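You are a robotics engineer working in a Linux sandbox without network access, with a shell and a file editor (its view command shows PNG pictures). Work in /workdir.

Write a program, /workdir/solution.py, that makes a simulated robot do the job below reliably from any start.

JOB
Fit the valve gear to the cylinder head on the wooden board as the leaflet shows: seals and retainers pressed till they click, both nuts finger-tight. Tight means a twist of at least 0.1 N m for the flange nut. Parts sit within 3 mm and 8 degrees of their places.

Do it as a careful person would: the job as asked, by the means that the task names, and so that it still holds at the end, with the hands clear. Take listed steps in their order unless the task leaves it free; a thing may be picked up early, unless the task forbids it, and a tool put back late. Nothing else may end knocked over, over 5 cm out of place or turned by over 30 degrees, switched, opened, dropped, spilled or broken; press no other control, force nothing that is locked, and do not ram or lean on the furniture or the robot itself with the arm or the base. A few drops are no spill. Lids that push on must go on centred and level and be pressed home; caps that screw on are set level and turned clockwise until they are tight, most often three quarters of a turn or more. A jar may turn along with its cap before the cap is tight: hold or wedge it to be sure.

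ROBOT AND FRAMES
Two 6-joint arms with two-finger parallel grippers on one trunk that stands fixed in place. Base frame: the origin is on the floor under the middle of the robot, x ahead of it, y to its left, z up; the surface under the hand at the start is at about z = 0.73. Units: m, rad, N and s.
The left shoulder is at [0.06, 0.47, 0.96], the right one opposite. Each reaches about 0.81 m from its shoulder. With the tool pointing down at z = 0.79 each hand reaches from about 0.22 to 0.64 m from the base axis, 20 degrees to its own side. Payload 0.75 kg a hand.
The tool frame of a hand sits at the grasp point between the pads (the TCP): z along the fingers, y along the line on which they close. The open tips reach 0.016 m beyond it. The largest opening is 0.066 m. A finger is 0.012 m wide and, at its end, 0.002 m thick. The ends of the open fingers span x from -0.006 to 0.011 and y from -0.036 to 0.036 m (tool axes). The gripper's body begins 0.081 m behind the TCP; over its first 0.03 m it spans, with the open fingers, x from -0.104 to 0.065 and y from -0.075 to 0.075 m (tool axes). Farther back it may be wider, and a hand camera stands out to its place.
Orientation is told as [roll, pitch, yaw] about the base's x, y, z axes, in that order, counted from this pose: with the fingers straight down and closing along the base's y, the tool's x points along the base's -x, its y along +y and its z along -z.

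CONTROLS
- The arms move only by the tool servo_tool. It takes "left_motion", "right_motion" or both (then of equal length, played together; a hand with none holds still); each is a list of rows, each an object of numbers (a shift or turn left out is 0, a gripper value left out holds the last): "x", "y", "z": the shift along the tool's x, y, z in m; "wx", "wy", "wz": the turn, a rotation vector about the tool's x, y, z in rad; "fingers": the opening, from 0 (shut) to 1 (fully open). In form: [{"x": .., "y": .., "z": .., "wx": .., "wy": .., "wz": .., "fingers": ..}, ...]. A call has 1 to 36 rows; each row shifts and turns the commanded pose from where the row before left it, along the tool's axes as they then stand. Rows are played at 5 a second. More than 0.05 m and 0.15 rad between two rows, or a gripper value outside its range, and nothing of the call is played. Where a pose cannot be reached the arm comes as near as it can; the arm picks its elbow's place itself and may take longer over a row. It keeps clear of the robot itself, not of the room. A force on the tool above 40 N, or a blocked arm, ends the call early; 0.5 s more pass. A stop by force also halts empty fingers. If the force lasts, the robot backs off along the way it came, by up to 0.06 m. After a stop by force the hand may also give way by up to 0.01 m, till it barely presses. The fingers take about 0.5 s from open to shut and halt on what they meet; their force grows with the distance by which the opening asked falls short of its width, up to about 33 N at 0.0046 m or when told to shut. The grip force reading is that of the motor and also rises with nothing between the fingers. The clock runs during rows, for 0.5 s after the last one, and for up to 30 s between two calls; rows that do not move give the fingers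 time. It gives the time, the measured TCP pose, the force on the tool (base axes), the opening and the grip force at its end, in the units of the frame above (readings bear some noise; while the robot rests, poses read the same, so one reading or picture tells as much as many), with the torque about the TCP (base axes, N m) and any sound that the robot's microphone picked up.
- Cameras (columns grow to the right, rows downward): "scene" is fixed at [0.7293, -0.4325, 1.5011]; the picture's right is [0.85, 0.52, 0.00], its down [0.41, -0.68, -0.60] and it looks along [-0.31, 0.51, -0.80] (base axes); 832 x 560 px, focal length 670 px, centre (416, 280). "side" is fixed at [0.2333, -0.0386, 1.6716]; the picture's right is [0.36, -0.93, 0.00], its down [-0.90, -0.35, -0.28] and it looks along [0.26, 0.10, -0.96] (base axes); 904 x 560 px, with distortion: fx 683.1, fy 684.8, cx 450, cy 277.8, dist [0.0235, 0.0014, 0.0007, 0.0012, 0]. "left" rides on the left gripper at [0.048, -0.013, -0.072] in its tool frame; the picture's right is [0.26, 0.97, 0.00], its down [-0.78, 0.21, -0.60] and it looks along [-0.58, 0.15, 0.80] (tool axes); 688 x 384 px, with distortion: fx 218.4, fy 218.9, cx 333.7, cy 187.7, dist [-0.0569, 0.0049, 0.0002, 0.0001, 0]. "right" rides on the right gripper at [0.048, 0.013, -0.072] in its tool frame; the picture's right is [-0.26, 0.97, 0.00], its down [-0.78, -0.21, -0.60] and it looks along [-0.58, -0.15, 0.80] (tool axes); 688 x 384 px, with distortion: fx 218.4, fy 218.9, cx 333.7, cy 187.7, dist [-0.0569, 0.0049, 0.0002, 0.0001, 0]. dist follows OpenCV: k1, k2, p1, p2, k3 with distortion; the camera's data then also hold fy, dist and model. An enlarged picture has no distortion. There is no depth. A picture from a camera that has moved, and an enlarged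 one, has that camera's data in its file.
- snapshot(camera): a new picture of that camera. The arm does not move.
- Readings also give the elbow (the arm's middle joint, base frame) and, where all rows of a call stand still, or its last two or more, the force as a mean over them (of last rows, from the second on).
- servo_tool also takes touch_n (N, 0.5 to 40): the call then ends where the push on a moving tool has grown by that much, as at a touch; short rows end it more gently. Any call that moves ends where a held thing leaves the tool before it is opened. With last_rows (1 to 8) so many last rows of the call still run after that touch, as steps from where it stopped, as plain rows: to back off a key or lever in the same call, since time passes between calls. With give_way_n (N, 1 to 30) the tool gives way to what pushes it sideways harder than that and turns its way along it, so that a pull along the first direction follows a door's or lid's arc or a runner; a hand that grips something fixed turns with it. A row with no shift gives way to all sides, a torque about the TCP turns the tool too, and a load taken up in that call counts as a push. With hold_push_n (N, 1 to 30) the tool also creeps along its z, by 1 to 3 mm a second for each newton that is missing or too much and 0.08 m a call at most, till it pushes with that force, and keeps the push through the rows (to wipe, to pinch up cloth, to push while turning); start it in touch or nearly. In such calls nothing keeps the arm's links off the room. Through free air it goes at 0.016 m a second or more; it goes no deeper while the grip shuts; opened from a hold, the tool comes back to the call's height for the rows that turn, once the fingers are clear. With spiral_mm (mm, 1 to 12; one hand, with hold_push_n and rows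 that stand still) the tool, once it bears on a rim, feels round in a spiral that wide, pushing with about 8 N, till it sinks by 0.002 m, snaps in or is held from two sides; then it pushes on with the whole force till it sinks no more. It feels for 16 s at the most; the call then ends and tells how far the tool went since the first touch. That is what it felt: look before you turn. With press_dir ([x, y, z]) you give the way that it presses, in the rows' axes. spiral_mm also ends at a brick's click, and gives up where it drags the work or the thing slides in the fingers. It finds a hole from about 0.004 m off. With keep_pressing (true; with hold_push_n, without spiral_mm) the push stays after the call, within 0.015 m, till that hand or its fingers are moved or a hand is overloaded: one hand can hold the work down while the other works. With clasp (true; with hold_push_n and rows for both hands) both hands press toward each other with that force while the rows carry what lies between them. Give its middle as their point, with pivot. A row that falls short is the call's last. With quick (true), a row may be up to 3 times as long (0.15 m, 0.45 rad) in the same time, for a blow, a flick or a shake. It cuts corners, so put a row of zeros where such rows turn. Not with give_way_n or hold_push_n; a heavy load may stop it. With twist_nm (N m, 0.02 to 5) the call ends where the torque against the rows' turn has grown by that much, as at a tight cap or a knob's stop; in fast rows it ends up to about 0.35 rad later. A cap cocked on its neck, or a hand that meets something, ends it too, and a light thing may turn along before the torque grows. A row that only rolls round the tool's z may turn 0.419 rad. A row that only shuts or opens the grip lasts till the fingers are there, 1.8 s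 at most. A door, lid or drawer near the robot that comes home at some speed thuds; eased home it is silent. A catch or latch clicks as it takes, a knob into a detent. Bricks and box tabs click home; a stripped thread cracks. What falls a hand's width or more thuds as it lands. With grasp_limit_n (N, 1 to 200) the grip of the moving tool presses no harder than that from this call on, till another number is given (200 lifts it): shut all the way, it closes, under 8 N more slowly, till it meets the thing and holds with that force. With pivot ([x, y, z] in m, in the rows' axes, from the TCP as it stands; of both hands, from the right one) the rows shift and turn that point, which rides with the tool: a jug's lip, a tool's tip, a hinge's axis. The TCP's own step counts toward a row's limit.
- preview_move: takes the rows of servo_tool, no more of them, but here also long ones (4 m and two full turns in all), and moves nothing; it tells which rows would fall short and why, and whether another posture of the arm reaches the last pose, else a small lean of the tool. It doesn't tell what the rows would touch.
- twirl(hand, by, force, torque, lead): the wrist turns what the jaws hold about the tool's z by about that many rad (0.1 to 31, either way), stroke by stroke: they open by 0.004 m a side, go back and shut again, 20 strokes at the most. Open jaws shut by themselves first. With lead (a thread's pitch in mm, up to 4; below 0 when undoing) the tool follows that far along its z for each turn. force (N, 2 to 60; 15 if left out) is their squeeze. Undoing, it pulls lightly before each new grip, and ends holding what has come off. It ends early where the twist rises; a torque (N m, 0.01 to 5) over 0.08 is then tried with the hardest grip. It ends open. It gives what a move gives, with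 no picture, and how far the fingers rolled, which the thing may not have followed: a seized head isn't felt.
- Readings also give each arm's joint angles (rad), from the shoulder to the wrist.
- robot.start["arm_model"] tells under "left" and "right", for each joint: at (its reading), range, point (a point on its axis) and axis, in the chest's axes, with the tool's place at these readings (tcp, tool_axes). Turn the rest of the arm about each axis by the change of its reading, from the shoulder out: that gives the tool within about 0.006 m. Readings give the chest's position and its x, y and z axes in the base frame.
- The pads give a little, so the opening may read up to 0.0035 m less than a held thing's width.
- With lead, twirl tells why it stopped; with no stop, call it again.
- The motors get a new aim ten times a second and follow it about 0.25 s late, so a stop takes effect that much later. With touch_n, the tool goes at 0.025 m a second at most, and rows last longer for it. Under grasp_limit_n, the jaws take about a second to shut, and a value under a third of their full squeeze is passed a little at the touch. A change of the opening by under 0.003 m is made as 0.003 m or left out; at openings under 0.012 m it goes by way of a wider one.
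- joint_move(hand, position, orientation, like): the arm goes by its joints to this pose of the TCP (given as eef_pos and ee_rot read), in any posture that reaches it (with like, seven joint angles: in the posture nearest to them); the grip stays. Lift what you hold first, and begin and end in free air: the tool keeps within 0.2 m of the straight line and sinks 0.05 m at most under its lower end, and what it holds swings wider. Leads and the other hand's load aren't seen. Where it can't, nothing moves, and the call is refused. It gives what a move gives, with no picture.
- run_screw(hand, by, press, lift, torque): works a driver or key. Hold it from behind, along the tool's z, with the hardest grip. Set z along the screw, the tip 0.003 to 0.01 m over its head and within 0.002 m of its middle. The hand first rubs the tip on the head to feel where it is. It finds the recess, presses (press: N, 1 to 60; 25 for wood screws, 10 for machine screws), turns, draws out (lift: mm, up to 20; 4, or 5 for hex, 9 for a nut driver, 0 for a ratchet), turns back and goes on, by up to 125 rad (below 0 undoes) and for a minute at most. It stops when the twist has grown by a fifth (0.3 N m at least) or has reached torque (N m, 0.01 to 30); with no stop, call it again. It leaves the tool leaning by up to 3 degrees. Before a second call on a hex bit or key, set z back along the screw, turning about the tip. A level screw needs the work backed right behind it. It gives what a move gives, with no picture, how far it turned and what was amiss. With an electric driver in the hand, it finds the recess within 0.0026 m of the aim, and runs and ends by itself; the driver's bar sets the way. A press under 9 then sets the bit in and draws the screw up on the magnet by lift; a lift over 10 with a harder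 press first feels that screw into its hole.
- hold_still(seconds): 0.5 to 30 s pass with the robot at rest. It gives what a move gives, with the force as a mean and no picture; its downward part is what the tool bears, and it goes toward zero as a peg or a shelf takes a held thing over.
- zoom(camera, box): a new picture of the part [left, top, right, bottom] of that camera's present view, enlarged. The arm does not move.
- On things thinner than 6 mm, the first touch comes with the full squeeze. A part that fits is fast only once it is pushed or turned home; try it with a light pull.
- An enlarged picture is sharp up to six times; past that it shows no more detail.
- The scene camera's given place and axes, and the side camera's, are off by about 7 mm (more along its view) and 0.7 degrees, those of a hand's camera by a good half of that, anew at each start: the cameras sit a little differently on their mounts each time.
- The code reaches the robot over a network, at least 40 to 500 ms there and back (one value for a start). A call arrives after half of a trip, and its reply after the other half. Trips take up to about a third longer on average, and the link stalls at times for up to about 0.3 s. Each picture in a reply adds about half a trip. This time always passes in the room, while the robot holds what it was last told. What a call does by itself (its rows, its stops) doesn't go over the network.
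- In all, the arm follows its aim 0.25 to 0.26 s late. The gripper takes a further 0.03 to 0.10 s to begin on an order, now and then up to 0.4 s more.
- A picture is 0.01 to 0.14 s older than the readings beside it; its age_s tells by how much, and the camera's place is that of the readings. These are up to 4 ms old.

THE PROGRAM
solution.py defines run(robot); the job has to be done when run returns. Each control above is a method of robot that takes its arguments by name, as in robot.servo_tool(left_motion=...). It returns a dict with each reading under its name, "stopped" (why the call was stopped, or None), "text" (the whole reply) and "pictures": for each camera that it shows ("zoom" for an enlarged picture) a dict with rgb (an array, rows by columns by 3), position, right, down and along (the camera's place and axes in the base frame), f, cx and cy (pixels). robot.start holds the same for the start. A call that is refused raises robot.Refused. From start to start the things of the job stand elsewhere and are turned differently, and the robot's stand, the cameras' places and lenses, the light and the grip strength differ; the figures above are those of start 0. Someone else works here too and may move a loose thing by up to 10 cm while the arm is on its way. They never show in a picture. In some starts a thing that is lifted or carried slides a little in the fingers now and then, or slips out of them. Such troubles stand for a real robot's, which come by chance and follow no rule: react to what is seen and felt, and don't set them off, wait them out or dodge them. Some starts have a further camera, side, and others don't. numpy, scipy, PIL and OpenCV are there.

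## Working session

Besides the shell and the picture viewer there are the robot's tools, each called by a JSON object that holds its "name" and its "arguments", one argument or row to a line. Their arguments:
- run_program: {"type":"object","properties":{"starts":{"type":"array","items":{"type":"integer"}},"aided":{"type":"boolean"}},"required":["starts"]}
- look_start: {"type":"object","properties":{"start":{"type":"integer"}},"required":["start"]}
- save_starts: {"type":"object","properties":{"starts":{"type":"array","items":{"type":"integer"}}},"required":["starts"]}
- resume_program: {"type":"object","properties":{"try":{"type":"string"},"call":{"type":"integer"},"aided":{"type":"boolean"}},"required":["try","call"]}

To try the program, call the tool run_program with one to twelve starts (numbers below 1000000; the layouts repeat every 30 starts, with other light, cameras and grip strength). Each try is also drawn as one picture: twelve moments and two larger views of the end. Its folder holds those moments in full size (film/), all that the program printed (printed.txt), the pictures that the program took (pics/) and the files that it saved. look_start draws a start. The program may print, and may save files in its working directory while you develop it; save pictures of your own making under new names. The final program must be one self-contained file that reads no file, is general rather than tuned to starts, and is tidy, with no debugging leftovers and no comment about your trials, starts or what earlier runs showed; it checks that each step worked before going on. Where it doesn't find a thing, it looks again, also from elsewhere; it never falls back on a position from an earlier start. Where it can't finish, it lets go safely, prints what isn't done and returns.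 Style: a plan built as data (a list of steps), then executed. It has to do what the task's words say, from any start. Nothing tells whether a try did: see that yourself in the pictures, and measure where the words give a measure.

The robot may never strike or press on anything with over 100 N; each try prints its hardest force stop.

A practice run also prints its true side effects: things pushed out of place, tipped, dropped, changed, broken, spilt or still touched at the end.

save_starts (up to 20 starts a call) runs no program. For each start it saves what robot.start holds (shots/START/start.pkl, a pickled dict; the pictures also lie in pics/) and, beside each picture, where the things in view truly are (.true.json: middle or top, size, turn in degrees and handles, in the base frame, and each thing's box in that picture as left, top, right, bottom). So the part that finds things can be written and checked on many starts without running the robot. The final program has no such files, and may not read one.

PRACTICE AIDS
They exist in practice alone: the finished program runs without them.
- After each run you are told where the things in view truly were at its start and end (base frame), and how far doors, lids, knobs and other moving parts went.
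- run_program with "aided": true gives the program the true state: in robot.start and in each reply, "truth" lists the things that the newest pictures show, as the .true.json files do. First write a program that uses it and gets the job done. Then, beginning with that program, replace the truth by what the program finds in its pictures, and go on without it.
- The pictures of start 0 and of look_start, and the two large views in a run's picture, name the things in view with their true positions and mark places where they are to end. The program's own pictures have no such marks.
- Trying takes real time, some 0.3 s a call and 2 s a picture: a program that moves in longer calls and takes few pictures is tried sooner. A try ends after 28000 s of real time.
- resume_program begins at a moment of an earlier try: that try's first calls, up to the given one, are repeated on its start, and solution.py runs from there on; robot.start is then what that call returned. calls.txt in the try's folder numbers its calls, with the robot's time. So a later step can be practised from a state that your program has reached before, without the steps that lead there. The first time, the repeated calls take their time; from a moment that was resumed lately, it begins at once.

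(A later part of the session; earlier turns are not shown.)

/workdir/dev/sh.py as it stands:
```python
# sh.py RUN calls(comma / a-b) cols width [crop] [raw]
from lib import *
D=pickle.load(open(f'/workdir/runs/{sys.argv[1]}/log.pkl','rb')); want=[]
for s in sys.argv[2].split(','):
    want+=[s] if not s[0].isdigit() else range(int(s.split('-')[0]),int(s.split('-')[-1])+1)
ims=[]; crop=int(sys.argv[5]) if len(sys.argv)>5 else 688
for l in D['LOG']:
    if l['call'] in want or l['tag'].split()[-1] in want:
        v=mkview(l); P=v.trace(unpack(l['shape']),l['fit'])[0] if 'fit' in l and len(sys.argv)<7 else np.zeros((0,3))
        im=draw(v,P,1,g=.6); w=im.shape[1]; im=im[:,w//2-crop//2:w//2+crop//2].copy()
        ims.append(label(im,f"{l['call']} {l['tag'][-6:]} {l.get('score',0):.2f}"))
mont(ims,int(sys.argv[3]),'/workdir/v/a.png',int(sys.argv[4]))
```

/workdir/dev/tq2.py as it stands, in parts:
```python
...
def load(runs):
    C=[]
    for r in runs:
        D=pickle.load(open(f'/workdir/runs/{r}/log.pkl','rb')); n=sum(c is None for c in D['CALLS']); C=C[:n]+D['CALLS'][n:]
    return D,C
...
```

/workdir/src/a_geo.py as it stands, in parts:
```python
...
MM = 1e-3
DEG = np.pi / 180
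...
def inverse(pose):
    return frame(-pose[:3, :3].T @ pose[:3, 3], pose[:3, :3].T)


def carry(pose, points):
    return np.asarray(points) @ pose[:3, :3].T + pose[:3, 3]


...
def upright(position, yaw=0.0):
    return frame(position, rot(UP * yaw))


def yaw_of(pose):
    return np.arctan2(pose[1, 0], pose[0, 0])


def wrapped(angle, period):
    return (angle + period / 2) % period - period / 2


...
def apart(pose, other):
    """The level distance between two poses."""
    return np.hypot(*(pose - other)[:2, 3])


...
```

{"name": "run_program", "arguments": {
  "starts": [4,6,7,8,9,10,11,13]
}}

```text
start 4: the program ran to its end; ended at 1968 s after 1172 calls; force stops 0; side effects: none; picture: runs/025_start4/film.png
truly, at the start (base frame, m): spring seat middle [0.479, 0.127, 0.752], turned -90.0 degrees; inner valve spring middle [0.536, 0.127, 0.759], turned -90.0 degrees; outer valve spring middle [0.536, 0.18, 0.759], turned -90.0 degrees; spring seat middle [0.479, -0.097, 0.752], turned -90.0 degrees; inner valve spring middle [0.536, -0.097, 0.759], turned -90.0 degrees; outer valve spring middle [0.536, -0.15, 0.759], turned -90.0 degrees; rocker carrier middle [0.595, -0.168, 0.751], turned -90.0 degrees; stem seal middle [0.479, 0.175, 0.748], turned -90.0 degrees; spring retainer middle [0.597, 0.123, 0.748], turned -90.0 degrees; flange nut middle [0.479, 0.22, 0.748], turned -90.0 degrees; stem seal middle [0.479, -0.145, 0.748], turned -90.0 degrees; spring retainer middle [0.597, -0.093, 0.748], turned -90.0 degrees; flange nut middle [0.479, -0.19, 0.748], turned -90.0 degrees; float bowl middle [0.482, -0.27, 0.752], turned -90.0 degrees; jet baffle middle [0.467, -0.34, 0.735], turned -90.0 degrees; bowl nut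 middle [0.527, -0.335, 0.737], turned -90.0 degrees
truly, at the end (base frame, m): spring seat middle [0.553, 0.003, 0.8], turned -163.0 degrees; inner valve spring middle [0.552, 0.003, 0.817], turned -115.0 degrees; outer valve spring middle [0.551, 0.004, 0.817], turned -120.0 degrees; spring seat middle [0.505, 0.009, 0.8], turned -136.0 degrees; inner valve spring middle [0.504, 0.009, 0.817], turned -117.0 degrees; outer valve spring middle [0.504, 0.01, 0.817], turned -103.0 degrees; rocker carrier middle [0.529, 0.006, 0.847], turned -97.0 degrees; stem seal middle [0.553, 0.002, 0.814], turned 179.0 degrees; spring retainer middle [0.553, 0.002, 0.835], turned -102.0 degrees; flange nut middle [0.533, 0.037, 0.862], turned -147.0 degrees; stem seal middle [0.505, 0.008, 0.814], turned -36.0 degrees; spring retainer middle [0.505, 0.008, 0.835], turned -126.0 degrees; flange nut middle [0.525, -0.027, 0.862], turned -68.0 degrees; jet baffle middle [0.467, -0.34, 0.735], turned -90.0 degrees; float bowl middle [0.482, -0.27, 0.752], turned -90.0 degrees; bowl nut middle [0.527, -0.335, 0.737], turned -90.0 degrees
DONE

start 6: the program ran to its end; ended at 2159 s after 1198 calls; force stops 0; side effects: none; picture: runs/025_start6/film.png
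truly, at the start (base frame, m): spring seat middle [0.479, 0.127, 0.752], turned -90.0 degrees; inner valve spring middle [0.536, 0.127, 0.759], turned -90.0 degrees; outer valve spring middle [0.536, 0.18, 0.759], turned -90.0 degrees; spring seat middle [0.479, -0.097, 0.752], turned -90.0 degrees; inner valve spring middle [0.536, -0.097, 0.759], turned -90.0 degrees; outer valve spring middle [0.536, -0.15, 0.759], turned -90.0 degrees; rocker carrier middle [0.595, -0.168, 0.751], turned -90.0 degrees; stem seal middle [0.479, 0.175, 0.748], turned -90.0 degrees; spring retainer middle [0.597, 0.123, 0.748], turned -90.0 degrees; flange nut middle [0.479, 0.22, 0.748], turned -90.0 degrees; stem seal middle [0.479, -0.145, 0.748], turned -90.0 degrees; spring retainer middle [0.597, -0.093, 0.748], turned -90.0 degrees; flange nut middle [0.479, -0.19, 0.748], turned -90.0 degrees; lapped cylinder head middle [0.541, 0.016, 0.806], turned -90.0 degrees; parts board middle [0.539, 0.015, 0.742], turned -90.0 degrees; float bowl middle [0.482, -0.27, 0.752], turned -90.0 degrees
truly, at the end (base frame, m): spring seat middle [0.528, 0.003, 0.8], turned -71.0 degrees; inner valve spring middle [0.528, 0.003, 0.817], turned -105.0 degrees; outer valve spring middle [0.527, 0.004, 0.817], turned -73.0 degrees; spring seat middle [0.482, 0.015, 0.8], turned -135.0 degrees; inner valve spring middle [0.481, 0.015, 0.817], turned -122.0 degrees; outer valve spring middle [0.48, 0.016, 0.817], turned -116.0 degrees; rocker carrier middle [0.504, 0.008, 0.847], turned -105.0 degrees; stem seal middle [0.528, 0.002, 0.814], turned -57.0 degrees; spring retainer middle [0.528, 0.002, 0.835], turned -109.0 degrees; flange nut middle [0.514, 0.039, 0.862], turned -100.0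 degrees; stem seal middle [0.482, 0.015, 0.814], turned -42.0 degrees; spring retainer middle [0.482, 0.015, 0.835], turned -129.0 degrees; flange nut middle [0.497, -0.022, 0.862], turned -85.0 degrees; jet baffle middle [0.467, -0.34, 0.735], turned -90.0 degrees; float bowl middle [0.482, -0.27, 0.752], turned -90.0 degrees; bowl nut middle [0.527, -0.335, 0.737], turned -90.0 degrees
fit flange nut 2 of 2: the head is not where it was
DONE

start 7: the program ran to its end; ended at 2345 s after 1197 calls; force stops 0; side effects: none; picture: runs/025_start7/film.png
truly, at the start (base frame, m): spring seat middle [0.479, 0.127, 0.752], turned -90.0 degrees; inner valve spring middle [0.536, 0.127, 0.759], turned -90.0 degrees; outer valve spring middle [0.536, 0.18, 0.759], turned -90.0 degrees; spring seat middle [0.479, -0.097, 0.752], turned -90.0 degrees; inner valve spring middle [0.536, -0.097, 0.759], turned -90.0 degrees; outer valve spring middle [0.536, -0.15, 0.759], turned -90.0 degrees; rocker carrier middle [0.595, -0.168, 0.751], turned -90.0 degrees; stem seal middle [0.479, 0.175, 0.748], turned -90.0 degrees; spring retainer middle [0.597, 0.123, 0.748], turned -90.0 degrees; flange nut middle [0.479, 0.22, 0.748], turned -90.0 degrees; stem seal middle [0.479, -0.145, 0.748], turned -90.0 degrees; spring retainer middle [0.597, -0.093, 0.748], turned -90.0 degrees; flange nut middle [0.479, -0.19, 0.748], turned -90.0 degrees; float bowl middle [0.482, -0.27, 0.752], turned -90.0 degrees; jet baffle middle [0.467, -0.34, 0.735], turned -90.0 degrees; bowl nut middle [0.527, -0.335, 0.737], turned -90.0 degrees
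truly, at the end (base frame, m): spring seat middle [0.55, 0.018, 0.8], turned -46.0 degrees; inner valve spring middle [0.549, 0.018, 0.817], turned -83.0 degrees; outer valve spring middle [0.548, 0.018, 0.817], turned -52.0 degrees; spring seat middle [0.502, 0.016, 0.8], turned -176.0 degrees; inner valve spring middle [0.501, 0.016, 0.817], turned -123.0 degrees; outer valve spring middle [0.5, 0.016, 0.817], turned -172.0 degrees; rocker carrier middle [0.526, 0.016, 0.847], turned -87.0 degrees; stem seal middle [0.55, 0.018, 0.814], turned -40.0 degrees; spring retainer middle [0.55, 0.018, 0.835], turned -71.0 degrees; flange nut middle [0.525, 0.049, 0.862], turned -80.0 degrees; stem seal middle [0.502, 0.015, 0.814], turned -157.0 degrees; spring retainer middle [0.502, 0.015, 0.835], turned -131.0 degrees; flange nut middle [0.528, -0.015, 0.862], turned -117.0 degrees; jet baffle middle [0.467, -0.34, 0.735], turned -90.0 degrees; float bowl middle [0.482, -0.27, 0.752], turned -90.0 degrees; bowl nut middle [0.527, -0.335, 0.737], turned -90.0 degrees
DONE

start 8: the program ran to its end; ended at 2145 s after 1179 calls; force stops 0; side effects: none; picture: runs/025_start8/film.png
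truly, at the start (base frame, m): spring seat middle [0.479, 0.127, 0.752], turned -90.0 degrees; inner valve spring middle [0.536, 0.127, 0.759], turned -90.0 degrees; outer valve spring middle [0.536, 0.18, 0.759], turned -90.0 degrees; spring seat middle [0.479, -0.097, 0.752], turned -90.0 degrees; inner valve spring middle [0.536, -0.097, 0.759], turned -90.0 degrees; outer valve spring middle [0.536, -0.15, 0.759], turned -90.0 degrees; rocker carrier middle [0.595, -0.168, 0.751], turned -90.0 degrees; stem seal middle [0.479, 0.175, 0.748], turned -90.0 degrees; spring retainer middle [0.597, 0.123, 0.748], turned -90.0 degrees; flange nut middle [0.479, 0.22, 0.748], turned -90.0 degrees; stem seal middle [0.479, -0.145, 0.748], turned -90.0 degrees; spring retainer middle [0.597, -0.093, 0.748], turned -90.0 degrees; flange nut middle [0.479, -0.19, 0.748], turned -90.0 degrees; float bowl middle [0.482, -0.27, 0.752], turned -90.0 degrees; jet baffle middle [0.467, -0.34, 0.735], turned -90.0 degrees; bowl nut middle [0.527, -0.335, 0.737], turned -90.0 degrees
truly, at the end (base frame, m): spring seat middle [0.551, 0.013, 0.8], turned -44.0 degrees; inner valve spring middle [0.551, 0.014, 0.817], turned -98.0 degrees; outer valve spring middle [0.55, 0.014, 0.817], turned -115.0 degrees; spring seat middle [0.503, 0.013, 0.8], turned -166.0 degrees; inner valve spring middle [0.503, 0.013, 0.817], turned -127.0 degrees; outer valve spring middle [0.502, 0.014, 0.817], turned -163.0 degrees; rocker carrier middle [0.527, 0.014, 0.847], turned -89.0 degrees; stem seal middle [0.552, 0.013, 0.814], turned -174.0 degrees; spring retainer middle [0.552, 0.013, 0.835], turned -99.0 degrees; flange nut middle [0.527, 0.045, 0.862], turned -140.0 degrees; stem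 seal middle [0.504, 0.012, 0.814], turned -41.0 degrees; spring retainer middle [0.504, 0.012, 0.835], turned -125.0 degrees; flange nut middle [0.528, -0.019, 0.862], turned -59.0 degrees; jet baffle middle [0.467, -0.34, 0.735], turned -90.0 degrees; float bowl middle [0.482, -0.27, 0.752], turned -90.0 degrees; bowl nut middle [0.527, -0.335, 0.737], turned -90.0 degrees
fit outer spring 2 of 2: the right arm was stopped: stopped in row 6 (right hand): the held thing left the tool; the commanded pose is now the measured one
DONE

start 9: the program ran to its end; ended at 2200 s after 1280 calls; force stops 0; side effects: none; picture: runs/025_start9/film.png
truly, at the start (base frame, m): spring seat middle [0.479, 0.127, 0.752], turned -90.0 degrees; inner valve spring middle [0.536, 0.127, 0.759], turned -90.0 degrees; outer valve spring middle [0.536, 0.18, 0.759], turned -90.0 degrees; spring seat middle [0.479, -0.097, 0.752], turned -90.0 degrees; inner valve spring middle [0.536, -0.097, 0.759], turned -90.0 degrees; outer valve spring middle [0.536, -0.15, 0.759], turned -90.0 degrees; rocker carrier middle [0.595, -0.168, 0.751], turned -90.0 degrees; stem seal middle [0.479, 0.175, 0.748], turned -90.0 degrees; spring retainer middle [0.597, 0.123, 0.748], turned -90.0 degrees; flange nut middle [0.479, 0.22, 0.748], turned -90.0 degrees; stem seal middle [0.479, -0.145, 0.748], turned -90.0 degrees; spring retainer middle [0.597, -0.093, 0.748], turned -90.0 degrees; flange nut middle [0.479, -0.19, 0.748], turned -90.0 degrees; float bowl middle [0.482, -0.27, 0.752], turned -90.0 degrees; jet baffle middle [0.467, -0.34, 0.735], turned -90.0 degrees; lapped cylinder head middle [0.541, 0.016, 0.806], turned -90.0 degrees
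truly, at the end (base frame, m): spring seat middle [0.564, 0.003, 0.8], turned -155.0 degrees; inner valve spring middle [0.565, 0.003, 0.817], turned -128.0 degrees; outer valve spring middle [0.565, 0.003, 0.817], turned -128.0 degrees; spring seat middle [0.517, 0.008, 0.8], turned -128.0 degrees; inner valve spring middle [0.517, 0.008, 0.817], turned -132.0 degrees; outer valve spring middle [0.518, 0.008, 0.817], turned -104.0 degrees; rocker carrier middle [0.539, 0.005, 0.847], turned -96.0 degrees; stem seal middle [0.564, 0.003, 0.814], turned 179.0 degrees; spring retainer middle [0.564, 0.003, 0.835], turned -91.0 degrees; flange nut middle [0.543, 0.037, 0.862], turned -145.0 degrees; stem seal middle [0.516, 0.008, 0.814], turned -31.0 degrees; spring retainer middle [0.516, 0.008, 0.835], turned -109.0 degrees; flange nut middle [0.537, -0.026, 0.862], turned -70.0 degrees; jet baffle middle [0.467, -0.34, 0.735], turned -90.0 degrees; float bowl middle [0.482, -0.27, 0.752], turned -90.0 degrees; bowl nut middle [0.527, -0.335, 0.737], turned -90.0 degrees
DONE

start 10: the program ran to its end; ended at 2177 s after 1326 calls; force stops 0; side effects: none; picture: runs/025_start10/film.png
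truly, at the start (base frame, m): spring seat middle [0.479, 0.127, 0.752], turned -90.0 degrees; inner valve spring middle [0.536, 0.127, 0.759], turned -90.0 degrees; outer valve spring middle [0.536, 0.18, 0.759], turned -90.0 degrees; spring seat middle [0.479, -0.097, 0.752], turned -90.0 degrees; inner valve spring middle [0.536, -0.097, 0.759], turned -90.0 degrees; outer valve spring middle [0.536, -0.15, 0.759], turned -90.0 degrees; rocker carrier middle [0.595, -0.168, 0.751], turned -90.0 degrees; stem seal middle [0.479, 0.175, 0.748], turned -90.0 degrees; spring retainer middle [0.597, 0.123, 0.748], turned -90.0 degrees; flange nut middle [0.479, 0.22, 0.748], turned -90.0 degrees; stem seal middle [0.479, -0.145, 0.748], turned -90.0 degrees; spring retainer middle [0.597, -0.093, 0.748], turned -90.0 degrees; flange nut middle [0.479, -0.19, 0.748], turned -90.0 degrees; float bowl middle [0.482, -0.27, 0.752], turned -90.0 degrees; lapped cylinder head middle [0.54, 0.016, 0.806], turned -90.0 degrees; jet baffle middle [0.467, -0.34, 0.735], turned -90.0 degrees
truly, at the end (base frame, m): spring seat middle [0.555, 0.001, 0.8], turned -165.0 degrees; inner valve spring middle [0.555, 0.001, 0.817], turned -54.0 degrees; outer valve spring middle [0.554, 0.002, 0.817], turned -39.0 degrees; spring seat middle [0.508, 0.008, 0.8], turned -135.0 degrees; inner valve spring middle [0.508, 0.008, 0.817], turned -128.0 degrees; outer valve spring middle [0.507, 0.008, 0.817], turned -110.0 degrees; rocker carrier middle [0.531, 0.004, 0.847], turned -98.0 degrees; stem seal middle [0.556, 0.001, 0.814], turned 174.0 degrees; spring retainer middle [0.556, 0.001, 0.835], turned -104.0 degrees; flange nut middle [0.536, 0.036, 0.862], turned -88.0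 degrees; stem seal middle [0.508, 0.007, 0.814], turned -37.0 degrees; spring retainer middle [0.508, 0.007, 0.835], turned -129.0 degrees; flange nut middle [0.528, -0.028, 0.862], turned -73.0 degrees; jet baffle middle [0.467, -0.34, 0.735], turned -90.0 degrees; float bowl middle [0.482, -0.27, 0.752], turned -90.0 degrees; bowl nut middle [0.527, -0.335, 0.737], turned -90.0 degrees
DONE

start 11: the program ran to its end; ended at 1924 s after 1154 calls; force stops 0; side effects: none; picture: runs/025_start11/film.png
truly, at the start (base frame, m): spring seat middle [0.479, 0.127, 0.752], turned -90.0 degrees; inner valve spring middle [0.536, 0.127, 0.759], turned -90.0 degrees; outer valve spring middle [0.536, 0.18, 0.759], turned -90.0 degrees; spring seat middle [0.479, -0.097, 0.752], turned -90.0 degrees; inner valve spring middle [0.536, -0.097, 0.759], turned -90.0 degrees; outer valve spring middle [0.536, -0.15, 0.759], turned -90.0 degrees; rocker carrier middle [0.595, -0.168, 0.751], turned -90.0 degrees; stem seal middle [0.479, 0.175, 0.748], turned -90.0 degrees; spring retainer middle [0.597, 0.123, 0.748], turned -90.0 degrees; flange nut middle [0.479, 0.22, 0.748], turned -90.0 degrees; stem seal middle [0.479, -0.145, 0.748], turned -90.0 degrees; spring retainer middle [0.597, -0.093, 0.748], turned -90.0 degrees; flange nut middle [0.479, -0.19, 0.748], turned -90.0 degrees; lapped cylinder head middle [0.541, 0.016, 0.806], turned -90.0 degrees; parts board middle [0.539, 0.015, 0.742], turned -90.0 degrees; float bowl middle [0.482, -0.27, 0.752], turned -90.0 degrees
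truly, at the end (base frame, m): spring seat middle [0.552, 0.002, 0.8], turned -163.0 degrees; inner valve spring middle [0.551, 0.003, 0.817], turned -129.0 degrees; outer valve spring middle [0.551, 0.003, 0.817], turned 178.0 degrees; spring seat middle [0.504, 0.008, 0.8], turned -149.0 degrees; inner valve spring middle [0.504, 0.008, 0.817], turned -118.0 degrees; outer valve spring middle [0.503, 0.009, 0.817], turned -109.0 degrees; rocker carrier middle [0.528, 0.004, 0.847], turned -96.0 degrees; stem seal middle [0.552, 0.002, 0.814], turned -177.0 degrees; spring retainer middle [0.552, 0.002, 0.835], turned -93.0 degrees; flange nut middle [0.532, 0.037, 0.862], turned -143.0 degrees; stem seal middle [0.505, 0.007, 0.814], turned -159.0 degrees; spring retainer middle [0.505, 0.007, 0.835], turned -143.0 degrees; flange nut middle [0.525, -0.027, 0.862], turned -128.0 degrees; jet baffle middle [0.467, -0.34, 0.735], turned -90.0 degrees; float bowl middle [0.482, -0.27, 0.752], turned -90.0 degrees; bowl nut middle [0.527, -0.335, 0.737], turned -90.0 degrees
DONE

start 13: the program ran to its end; ended at 1480 s after 870 calls; force stops 0; side effects: gear rockers is still touched; picture: runs/025_start13/film.png
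truly, at the start (base frame, m): spring seat middle [0.479, 0.127, 0.752], turned -90.0 degrees; inner valve spring middle [0.536, 0.127, 0.759], turned -90.0 degrees; outer valve spring middle [0.536, 0.18, 0.759], turned -90.0 degrees; spring seat middle [0.479, -0.097, 0.752], turned -90.0 degrees; inner valve spring middle [0.536, -0.097, 0.759], turned -90.0 degrees; outer valve spring middle [0.536, -0.15, 0.759], turned -90.0 degrees; rocker carrier middle [0.595, -0.168, 0.751], turned -90.0 degrees; stem seal middle [0.479, 0.175, 0.748], turned -90.0 degrees; spring retainer middle [0.597, 0.123, 0.748], turned -90.0 degrees; flange nut middle [0.479, 0.22, 0.748], turned -90.0 degrees; stem seal middle [0.479, -0.145, 0.748], turned -90.0 degrees; spring retainer middle [0.597, -0.093, 0.748], turned -90.0 degrees; flange nut middle [0.479, -0.19, 0.748], turned -90.0 degrees; lapped cylinder head middle [0.54, 0.016, 0.806], turned -90.0 degrees; parts board middle [0.539, 0.015, 0.742], turned -90.0 degrees; float bowl middle [0.482, -0.27, 0.752], turned -90.0 degrees
truly, at the end (base frame, m): spring seat middle [0.512, 0.01, 0.8], turned -66.0 degrees; inner valve spring middle [0.512, 0.011, 0.817], turned -70.0 degrees; outer valve spring middle [0.513, 0.011, 0.817], turned -81.0 degrees; spring seat middle [0.56, 0.006, 0.8], turned -12.0 degrees; inner valve spring middle [0.56, 0.006, 0.817], turned -84.0 degrees; outer valve spring middle [0.559, 0.007, 0.817], turned -150.0 degrees; rocker carrier middle [0.589, -0.181, 0.774], turned -89.0 degrees; stem seal middle [0.512, 0.01, 0.814], turned -144.0 degrees; spring retainer middle [0.512, 0.01, 0.835], turned -64.0 degrees; flange nut middle [0.479, 0.22, 0.748], turned -90.0 degrees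; stem seal middle [0.56, 0.006, 0.814], turned -28.0 degrees; spring retainer middle [0.56, 0.006, 0.835], turned -107.0 degrees; flange nut middle [0.479, -0.19, 0.748], turned -90.0 degrees; float bowl middle [0.482, -0.27, 0.752], turned -90.0 degrees; scrap tray middle [0.612, -0.33, 0.742], turned -90.0 degrees; bowl nut middle [0.527, -0.335, 0.737], turned -90.0 degrees
fit rocker carrier 1 of 1: the right arm was stopped: stopped in row 6 (right hand): the held thing left the tool; the commanded pose is now the measured one
fit rocker carrier 1 of 1: the rocker carrier does not go down its post
fit rocker carrier 1 of 1: out of the right arm's reach
fit rocker carrier 1 of 1: out of the right arm's reach
fit rocker carrier 1 of 1: out of the right arm's reach
fit rocker carrier 1 of 1: out of the right arm's reach
GAVE UP
take the hands clear: out of the right arm's reach
take the hands clear: out of the right arm's reach
take the hands clear: out of the right arm's reach
take the hands clear: out of the right arm's reach
take the hands clear: out of the right arm's reach
take the hands clear: out of the right arm's reach
```

```bash
cd /workdir; for k in 8 13; do echo == $k; awk '/MARK 10 fit outer/||/MARK 13 fit rock/{p=1} p' runs/025_start$k/notes.txt | grep -v "  hover" | cut -c1-170 | head -$([ $k = 8 ] && echo 26 || echo 90); done
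```

```text
== 8
 416 MARK 10 fit outer spring 2 of 2
 416 choose outer spring (-24.0, 0.0) [(2.8, 'r', 30), (3.2, 'r', 35), (3.5, 'r', 25)]
 420 see 0.57 0 [   0.8   -0.4   -0.4   -2.3   -0.8 2407.3]
 422 see 0.54 0 [-0.1 -0.4 -0.3  1.4 -0.8  0.5]
 432   at [1.4 1.  0.5 5.  3.2 1.1]
 434 hold 0.5 0.026 [17.  -0.7 34.4] [ -0.6   1.5  -0.  -12.6  -4.8 -52.7]
 435 STOP stopped in row 6 (right hand): the held thing left the tool; the commanded pose is now the measured one
 435 TROUBLE the right arm was stopped: stopped in row 6 (right hand): the held thing left the tool; the commanded pose is now the measured one
 442 refind 0.68 [-0.5  0.1  0.3  1.3  1.6  1.9]
 452 parts [('oung', 533, -158, 742, np.float64(0.49))]
 452 choose outer spring (-24.0, 0.0) [(4.7, 'r', 35), (4.9, 'r', 25), (5.4, 'r', 40)]
 454 see 0.64 0 [   0.     0.1    0.5    0.2   -1.5 2496.9]
 456 see 0.58 0 [ -0.   -0.1   0.7   0.6  -0.1 -48.3]
 463   at [-0.3  0.7 -0.9 -1.6  1.5  2.3]
 465 hold 0.56 0.0258 [17.5 -0.5 32. ] [-0.3 -1.3 -0.  24.6 -0.1 -7.6]
 466 bring 0.6 26
 468 hold 0.58 0.0258 [17.6 -0.5 32. ] [ 0.   0.   0.1 -3.4  4.8  1.5]
 469 head 0.71 [ 0.7  0.3  0.   0.6 -1.1 -2. ]
 488 hold 0.43 0.0256 [17.4 -0.6 32.1] [-0.2 -0.1  0.   3.9 -2.6  1.2]
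 488 down True [-23.4   0.1   2.8] lag -1.3
 491 head 0.69 [ 0.  -0.3  0.3 -0.1 -2.   1.1]
 492 on post 0.46 [-24.4   0.4   1.8] [-1.5 -5.1]
 492 MARK 11 fit retainer 1 of 2
 492 choose retainer (24.0, 0.0) [(2.6, 'l', 35), (2.8, 'l', 30), (3.0, 'r', 35)]
 496 see 0.64 0 [ 0.6 -0.  -0.2  0.4  0.3  0.2]
 498 see 0.63 0 [-0.1  0.2 -0.5  0.7  1.9  0.1]
== 13
 499 MARK 10 fit outer spring 2 of 2
 499 choose outer spring (-24.0, 0.0) [(3.8, 'r', 35), (4.3, 'r', 40), (8.6, 'r', 30)]
 503 see 0.63 0 [    1.8    -0.6     0.2     0.4     2.3 -2290. ]
 505 see 0.59 0 [ 0.   0.2 -0.1  0.5 -0.5  0.7]
 515   at [-0.4  1.1 -3.1  1.4  5.7 -2.2]
 517 hold 0.56 0.0258 [15.9 -0.3 30.6] [-2.  -0.1  0.9  1.  -6.4 -8.9]
 518 bring 1.6 35
 520 hold 0.62 0.0252 [15.8 -0.3 30.9] [ -0.1  -0.1   0.4 -20.7  -1.9 -21.3]
 521 head 0.5 [ 0.2 -0.4 -0.3  0.3 -0.7 -0.3]
 531 hold 0.58 0.0252 [15.8 -0.2 30.7] [  0.    0.2  -0.2 -19.4   1.8 -11.8]
 531 down False [-24.1  -1.4  35.7] lag 6.6
 533 head 0.51 [ 0.1  0.1  0.   0.2 -0.3 -0.8]
 539 hold 0.55 0.0252 [15.7 -0.2 30.8] [-0.1 -0.1  0.1  9.9  0.1 11.8]
 539 down False [-24.3  -0.1  36. ] lag 4.5
 541 head 0.52 [ 0.1  0.1 -0.   0.   0.   0.2]
 552 hold 0.6 0.0252 [15.6 -0.3 30.7] [ -0.2  -0.   -0.2  15.7 -13.2  14.7]
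 552 down False [-25.   -0.8  36. ] lag 6.3
 554 head 0.52 [ 0.2 -0.1  0.3  0.3 -0.2  0.5]
 563 hold 0.61 0.0249 [15.5 -0.4 30.5] [-0.1 -0.1 -0.1  3.6 -0.9 -6. ]
 563 down False [-24.   -0.4  35.8] lag 6.5
 565 head 0.51 [ 0.   0.2 -0.2  0.2 -0.3  0.5]
 572 hold 0.58 0.0249 [15.5 -0.4 30.5] [ 0.1 -0.  -0.1 14.1 -0.3 18.3]
 572 down False [-24.2  -0.1  36.2] lag 5.7
 574 head 0.52 [ 0.2  0.2  0.1 -0.2 -0.4 -0.1]
 581 hold 0.58 0.0249 [15.4 -0.4 30.6] [-0.1  0.   0.1  9.1 -3.9 14.1]
 581 down False [-24.8   0.1  35.8] lag 6.3
 583 head 0.52 [-0.1 -0.2  0.1  0.5 -0.1 -0.1]
 598 hold 0.49 0.0249 [15.2 -0.4 30.8] [-0.2 -0.   0.2 -7.3 -7.4 -5.7]
 598 down True [-22.7  -0.    2.8] lag -0.4
 601 head 0.5 [ 0.  -0.1 -0.5  0.9  0.8  0.2]
 602 on post 0.51 [-22.8   0.2   1.5] [7.7 2.6]
 602 MARK 11 fit retainer 1 of 2
 602 choose retainer (24.0, 0.0) [(2.0, 'l', 25), (2.0, 'l', 30), (2.5, 'l', 35)]
 606 see 0.68 0 [ 0.2 -0.4 -0.5  0.2 -0.2 -0. ]
 608 see 0.64 0 [ 0.1 -0.  -0.5  1.  -0.1  0.5]
 612   at [ 0.   0.2 -1.1  1.6  8.1 -3.1]
 614 hold 0.64 0.0255 [ 7.4  0.1 19.8] [-0.4  0.1  0.6 -3.3  0.4  1.7]
 615 bring 0.5 341
 617 hold 0.61 0.0255 [ 7.4  0.1 19.9] [ 0.  -0.   0.   0.7  2.7  2. ]
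 618 head 0.42 [-0.5  0.2  0.3  0.8  0.7  0.2]
 627 hold 0.63 0.0255 [ 7.4  0.1 19.8] [-0.  -0.  -0.1  0.1 -4.4  0.2]
 627 down True [24.2  0.  34.7] lag 0.4
 630 head 0.47 [-0.1  0.3  0.4  1.1  0.6  1. ]
 631 on post 0.67 [23.5  0.2 32.2] [1.5 3.3]
 633 head 0.47 [-0.1 -0.4 -0.4  0.1  1.7 -3. ]
 638 touch [ 0.2 -0.4 -0.1] 0.0125
 639 press 8 [ 0.3 -0.4 -0.3] [3.09, -4.19, 9.79]
 640 press 12 [ 0.3 -0.1 -0.4] [-4.0, 3.62, 12.1]
 641 press 16 [-0.4  0.3 -1.1] [-8.07, 8.12, 13.99]
 642 HEARD snap
 642 pressed 20 [-0.2  0.2 -1.5] [-5.61, 6.15, 16.79]
 645 MARK 12 fit retainer 2 of 2
 645 choose retainer (-24.0, 0.0) [(3.1, 'r', 35), (3.6, 'r', 40), (5.6, 'r', 30)]
 649 see 0.61 0 [ 0.4  0.7 -0.3 -0.3 -0.3 -0.1]
 652 see 0.55 0 [-0.2  0.2 -0.1 -0.2  0.7 -0.1]
 659   at [ 0.1 -0.9 -0.2 -0.5  1.2  1.6]
 661 hold 0.56 0.0255 [ 6.7 -0.1 20.7] [-1.8 -1.2  1.   3.5  1.6  4.7]
 662 bring 0.6 41
 664 hold 0.54 0.0249 [ 6.2 -0.2 20.9] [ -0.5  -0.1   0.2   1.9 -18.3  -2.4]
 665 head 0.5 [ 0.7 -0.2  0.1  0.1 -2.   1.7]
 677 hold 0.51 0.0249 [ 5.8 -0.3 21.4] [-0.3 -0.1  0.5  0.  -2.9 -0.6]
 677 down True [-23.8   0.1  33.9] lag 5.6
 680 head 0.51 [-0.3 -0.1 -0.1  0.1 -1.8 -1. ]
 681 on post 0.6 [-23.6  -0.1  32.3] [0.1 1.8]
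 683 head 0.51 [ 0.   0.1  0.2  0.2 -1.4  0.6]
 692 touch [2.  0.5 0.6] 0.0128
 693 press 8 [2.  0.4 0.6] [-13.15, -12.06, 7.93]
 694 press 12 [2.1 0.4 0.4] [-7.95, -7.13, 13.06]
 695 press 16 [2.  0.2 0.5] [-10.77, -10.11, 15.24]
 696 press 20 [ 1.5 -0.3  0.2] [-13.01, -11.48, 17.66]
 697 HEARD snap
 697 pressed 24 [ 1.6 -0.3 -0.4] [-13.39, -12.67, 20.22]
 700 MARK 13 fit rocker carrier 1 of 1
 700 choose rocker carrier (0.0, 0.0) [(4.1, 'r', 35), (4.3, 'r', 40), (9.0, 'r', 30)]
 702 see 0.75 0 [ 0.5  0.5 -0.7  3.4 -0.  -0.1]
 704 see 0.76 0 [ 0.1 -0.2 -0.8  3.4  0.2 -0.2]
 712   at [ 0.1 -0.4  0.5  0.4 -3.3  5.2]
 714 hold 0.77 0.0174 [-10.5  -0.1  34.8] [-2.  -1.8  0.8  3.1 -0.7  2. ]
 715 STOP stopped in row 6 (right hand): the held thing left the tool; the commanded pose is now the measured one
 715 TROUBLE the right arm was stopped: stopped in row 6 (right hand): the held thing left the tool; the commanded pose is now the measured one
 722 refind 0.24 [ -4.4  19.9   7.3 -21.8   2.   -3.4]
 726 refind 0.48 [-0.3 -0.2 -0.5  0.7  0.   1.2]
 736 parts [('roer', 599, -165, 739, np.float64(0.8))]
 736 choose rocker carrier (0.0, 0.0) [(5.8, 'r', 40), (7.1, 'r', 35), (9.8, 'r', 30)]
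 740 see 0.76 0 [ 0.3  1.  -0.7  3.4  0.1 -0. ]
 742 see 0.77 0 [ 0.   0.1 -0.7  3.6  0.1 -0.1]
 749   at [ 0.4  0.2 -0.6  1.5  4.3  0.1]
 751 hold 0.77 0.0174 [-8.6  0.  34.6] [-1.9 -1.   0.5 -4.  -1.1 -2.9]
 752 bring 1.3 86
 754 hold 0.79 0.0174 [-9.1 -0.2 35.2] [-0.5 -0.2  0.6  4.5 -0.6 -2.5]
```

```bash
cd /workdir && cat > dev/drift.py <<'E'
from lib import *
for r in sorted(glob.glob(f'/workdir/runs/{sys.argv[1]}_start*')):
    D=pickle.load(open(r+'/log.pkl','rb')); S=list(D['STATES'].items()); H=[s['head'] for k,s in S if int(k.split()[0])>=3]
    print(r[-7:],' '.join('%d,%d,%d'%(*np.round((b-a)[:2,3]*1e3),round((yaw_of(b)-yaw_of(a))/DEG)) for a,b in zip(H,H[1:])),'| total %d mm %d deg'%(apart(H[0],H[-1])*1e3,(yaw_of(H[-1])-yaw_of(H[0]))/DEG))
E
cd dev; python3 drift.py 025
```

```text
start10 0,0,0 1,0,0 -1,0,0 0,0,1 0,0,0 1,1,0 0,-1,-1 0,0,0 0,0,0 0,0,0 0,0,0 -3,10,6 -4,-20,-13 | total 12 mm -7 deg
start11 0,0,0 0,0,0 -1,0,0 0,0,0 0,0,0 0,0,0 0,0,0 0,0,0 0,0,0 0,0,0 0,0,0 -4,11,7 -5,-21,-13 | total 14 mm -6 deg
start13 0,0,0 0,-1,0 0,0,0 -3,-8,355 0,0,0 0,0,0 0,0,0 1,0,0 -1,0,0 0,0,0 | total 8 mm 355 deg
_start4 0,0,0 -1,0,0 0,1,0 -1,0,0 1,0,0 0,0,0 0,0,0 0,0,0 0,0,0 -1,0,0 0,-1,0 -3,10,6 -6,-19,-12 | total 13 mm -6 deg
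_start6 0,0,0 0,0,0 0,0,0 0,0,0 0,0,0 0,0,0 0,0,0 0,0,0 0,0,0 0,0,0 0,0,0 -10,12,10 -23,-19,-26 | total 34 mm -15 deg
_start7 0,0,0 -1,0,0 0,0,0 0,0,0 0,0,0 0,0,0 0,0,0 0,0,0 0,0,0 0,0,0 0,0,0 -9,13,10 -2,-13,-7 | total 12 mm 2 deg
_start8 0,0,0 0,0,0 0,0,0 0,0,0 0,0,0 0,1,0 0,0,0 0,0,0 0,1,0 0,0,0 0,1,0 -7,9,8 -4,-12,-7 | total 10 mm 0 deg
_start9 0,0,0 0,0,0 0,-1,0 -1,0,0 1,-1,0 0,0,0 0,0,0 0,0,0 0,0,0 0,1,0 -1,-1,0 2,2,2 -2,-10,-8 | total 9 mm -5 deg
```

```bash
cd /workdir && awk '$1>=754' runs/025_start13/notes.txt | grep -v "  hover" | grep -v " hold " | cut -c1-130 | head -40; awk '/MARK 15/{p=1} p' runs/025_start6/notes.txt | cut -c1-110 | sed -n '16,62p'; grep -B8 -A8 TROUBLE runs/025_start6/notes.txt | cut -c1-110
```

```text
 755 head 0.7 [-0.2  0.3  0.5  0.8 -0.4 -0.4]
 761 down False [-0.5  0.1 71.7] lag 5.2
 763 head 0.68 [ 0.1  0.2 -0.   0.5 -0.5  0.1]
 772 down False [-0.7  0.6 71.7] lag 8.3
 774 head 0.69 [ 0.  -0.2 -0.1  0.5 -0.6  0.6]
 783 down False [-0.8  0.1 72.2] lag 7.9
 785 head 0.69 [ 0.2  0.4  0.1  0.2 -0.6 -0.1]
 792 down False [-0.6  0.8 71.8] lag 8.6
 794 head 0.69 [ 0.   0.   0.   0.5 -0.2  0.3]
 801 down False [ 0.6  0.1 71.2] lag 5.5
 803 head 0.67 [-0.1  0.1  0.1  0.2 -0.2 -0.4]
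 810 down False [-1.4  0.2 71.2] lag 8.4
 812 head 0.66 [-0.1  0.1 -0.   0.3 -0.   0.5]
 818 down False [-1.2 -0.4 71.2] lag 6.1
 820 head 0.66 [-0.   0.2 -0.1 -0.3  0.6  0.6]
 826 down False [ 0.9  0.7 71.1] lag 5.6
 828 head 0.64 [ 0.2  0.   0.2  0.1  0.2 -0.3]
 835 down False [-1.1 -0.9 70.8] lag 7.7
 836 TROUBLE the rocker carrier does not go down its post
 850 TROUBLE out of the right arm's reach
 854 TROUBLE out of the right arm's reach
 858 TROUBLE out of the right arm's reach
 860 TROUBLE out of the right arm's reach
 860 GAVE UP
 860 TROUBLE out of the right arm's reach
 862 TROUBLE out of the right arm's reach
 864 TROUBLE out of the right arm's reach
 866 TROUBLE out of the right arm's reach
 868 TROUBLE out of the right arm's reach
 870 TROUBLE out of the right arm's reach
 901 hold 0.68 0.0129 [ 8.7 -0.2 21. ] [-0.1  0.  -0.  -0.6 -7.3  2.4]
 901 down True [ -0.3 -32.4  66.8] lag -0.9
 904 head 0.61 [-0.1 -0.4 -0.2 -0.4  0.7 -3.1]
 905 on post 0.73 [  0.2 -32.1  65.9] [-1.5  0.9]
 909 head 0.57 [-0.1  0.2  0.1  1.4 -0.5  0.2]
 910 nut 0 65.7 slipped 0 twist 0.0
 910   hover [1.  1.5 1.8]
 911   hover [-0.1  0.6  1.9]
 916   hover [-0.4 -0.4 -0.7]
 918 turn 59 [10.] 0.0129 [ 0.3 -1.4 -0.1]
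 920   hover [ 1.5  2.2 -2.7]
 921   hover [ 0.1 -0.7  0.2]
 923 turn 60 [3.] 0.0129 [-0.4 -1.6  0.1]
 925   hover [ 1.5 -0.2 -2.6]
 926   hover [-1.7  1.1 -4.9]
 927   hover [ 2.4 -1.5  6.2]
 928   hover [ 0.9 -0.9  2.9]
 929   hover [-0.  -0.7  0.9]
 931 turn 60 [-3.] 0.0129 [-3.  -2.8 -0.1]
 934 head 0.56 [ -3.1  -0.6  -0.2   2.1  -1.  -35.8]
 935 nut 3 65.1 slipped 2 twist -0.03
 935   hover [ 5.7 -0.3 -1.7]
 936   hover [0.2 0.2 1.3]
 938 turn 60 [-3.] 0.0129 [ 0.  -1.5  0. ]
 940   hover [ 1.3  1.2 -1.9]
 941   hover [-0.1 -0.3 -0.7]
 943 turn 60 [5.] 0.0129 [-1.2 -2.5  0.2]
 945   hover [ 0.   0.8 -2.7]
 946   hover [ 0.5 -0.7  1.5]
 948 turn 60 [6.] 0.0129 [-3.  -3.8 -0.1]
 951 head 0.52 [ -4.2  -1.1  -0.1   2.4  -0.9 -50.6]
 952 nut 6 64.5 slipped 4 twist 0.06
 952   hover [ 5.7 -0.2 -1.8]
 953   hover [-0.1 -1.   2.1]
 954   hover [0.3 0.1 0.6]
 956 turn 61 [-1.] 0.0129 [-1.3 -1.4 -0.2]
 958   hover [ 1.6 -0.4 -2.7]
 959   hover [-0.1  0.4  0.3]
 961 turn 60 [0.] 0.0129 [-1.5 -3.7  0.1]
 963   hover [-0.1 -0.1 -2.4]
 964   hover [ 0.4  0.4 -0.2]
 966 turn 60 [0.] 0.0129 [-3.9 -5.7  0.2]
 969 head 0.49 [ -5.2  -1.3   0.3   2.1  -1.9 -63.8]
 970 nut 9 63.9 slipped 5 twist 0.0
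 970   hover [ 6.5  0.8 -2.4]
 971   hover [ 0.2 -1.1  1.9]
 973 turn 61 [2.] 0.0129 [-1.3 -1.7  0. ]
 971   hover [ 0.2 -1.1  1.9]
 973 turn 61 [2.] 0.0129 [-1.3 -1.7  0. ]
 975   hover [ 0.9 -0.5 -2.4]
 976   hover [0.5 0.6 0.6]
 978 turn 60 [2.] 0.0129 [-3.5 -3.7 -0. ]
 980   hover [ 0.9  0.6 -1. ]
 982 turn 61 [3.] 0.0129 [-5.2 -7.2 -0.1]
 985 head 0.34 [  -3.5   -0.9    0.3    2.2   -1.6 -111.6]
 985 TROUBLE the head is not where it was
 989 refind 0.54 [ -8.1  -0.9   0.3   1.1  -0.3 -99.4]
 991 head 0.73 [ 0.3 -0.1 -0.1 -0.2  1.7 -2.6]
 992 on post 0.8 [  0.3 -32.3  63. ] [0.4 1.4]
 996 head 0.63 [ 0.   0.5 -0.2  0.7  1.4  4.1]
 997 nut 0 63.5 slipped -1 twist 0.0
 997   hover [ 1.7 -0.8  4.4]
 998   hover [-0.7 -0.1 -0.1]
1002   hover [-0.1 -0.1 -0.2]
```

```bash
cd /workdir/dev && cat > t33.py <<'E'
from lib import *
np.set_printoptions(precision=1,suppress=True)
for r in sorted(glob.glob(f'/workdir/runs/{sys.argv[1]}_start*')):
    D=pickle.load(open(r+'/log.pkl','rb')); H=None; print(r[-7:])
    downs=[int(n.split()[0]) for n in D['NOTES'] if n.split()[1]=='down']
    for l in D['LOG']:
        if l['tag']=='head': H=l['fit']; H=upright(H[:3,3],yaw_of(H))
        if l['tag']=='rocker carrier' and l['call'] in downs:
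            P=inverse(H)@l['fit']; y=wrapped(yaw_of(P),np.pi); s=np.sign(P[1,1])
            print(l['call'],round(l['score'],2),P[:3,3]*1e3,'yaw %.1f'%(y/DEG),'tilt',P[:2,2]/DEG,'holes',[carry(P,np.array([0,s*k*32,0])*MM)*1e3-[0,k*32,0] for k in (-1,1)])
E
python3 t33.py 025; python3 sh.py 025_start13 754,755,761,783 2 688
```

```text
start10
685 0.75 [-0.9 -0.4 40.1] yaw 0.1 tilt [0.1 0.1] holes [array([-0.9, -0.4, 40.1]), array([-1. , -0.4, 40. ])]
start11
590 0.79 [-0.9 -0.3 40.8] yaw 0.3 tilt [-0.4 -0.2] holes [array([-0.7, -0.3, 40.7]), array([-1. , -0.3, 41. ])]
start13
761 0.78 [-0.5  0.1 71.7] yaw -0.1 tilt [0.7 0.9] holes [array([-0.6,  0.1, 72.1]), array([-0.5,  0.1, 71.2])]
772 0.77 [-0.7  0.6 71.7] yaw -0.1 tilt [0.4 1.1] holes [array([-0.8,  0.6, 72.4]), array([-0.6,  0.6, 71.1])]
783 0.76 [-0.8  0.1 72.2] yaw -0.4 tilt [0.2 1.2] holes [array([-1.1,  0.1, 72.9]), array([-0.6,  0.1, 71.5])]
792 0.75 [-0.6  0.8 71.8] yaw -0.4 tilt [0.3 1.2] holes [array([-0.7,  0.8, 72.4]), array([-0.4,  0.7, 71.1])]
801 0.69 [ 0.6  0.1 71.2] yaw -0.2 tilt [1.1 0.6] holes [array([ 0.6,  0.1, 71.6]), array([ 0.7,  0.1, 70.9])]
810 0.64 [-1.4  0.2 71.2] yaw -0.1 tilt [1.2 1.1] holes [array([-1.5,  0.2, 71.9]), array([-1.4,  0.2, 70.6])]
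818 0.6 [-1.2 -0.4 71.2] yaw 0.0 tilt [0.8 0.9] holes [array([-1.1, -0.4, 71.7]), array([-1.2, -0.4, 70.7])]
826 0.56 [ 0.9  0.7 71.1] yaw 0.1 tilt [0.5 0.8] holes [array([ 1. ,  0.7, 71.6]), array([ 0.9,  0.7, 70.6])]
835 0.54 [-1.1 -0.9 70.8] yaw -0.3 tilt [1.  1.7] holes [array([-1.3, -0.9, 71.8]), array([-0.9, -0.9, 69.9])]
_start4
598 0.76 [-1.2 -0.6 40.5] yaw 0.0 tilt [-0.  -0.1] holes [array([-1.2, -0.6, 40.5]), array([-1.3, -0.6, 40.6])]
_start6
594 0.75 [-0.9 -0.5 39.8] yaw 0.2 tilt [0.2 0. ] holes [array([-0.8, -0.5, 39.9]), array([-1. , -0.5, 39.8])]
_start7
604 0.75 [-1.5 -0.5 40.6] yaw 0.1 tilt [ 0.  -0.1] holes [array([-1.5, -0.5, 40.5]), array([-1.6, -0.5, 40.7])]
_start8
614 0.78 [-1.1 -0.7 41.4] yaw 0.2 tilt [-0.4 -0.2] holes [array([-0.9, -0.7, 41.3]), array([-1.2, -0.7, 41.5])]
_start9
651 0.7 [-1.1 -0.  40.5] yaw -0.1 tilt [ 0.2 -0.6] holes [array([-1.2, -0. , 40.2]), array([-1.1, -0. , 40.9])]
```

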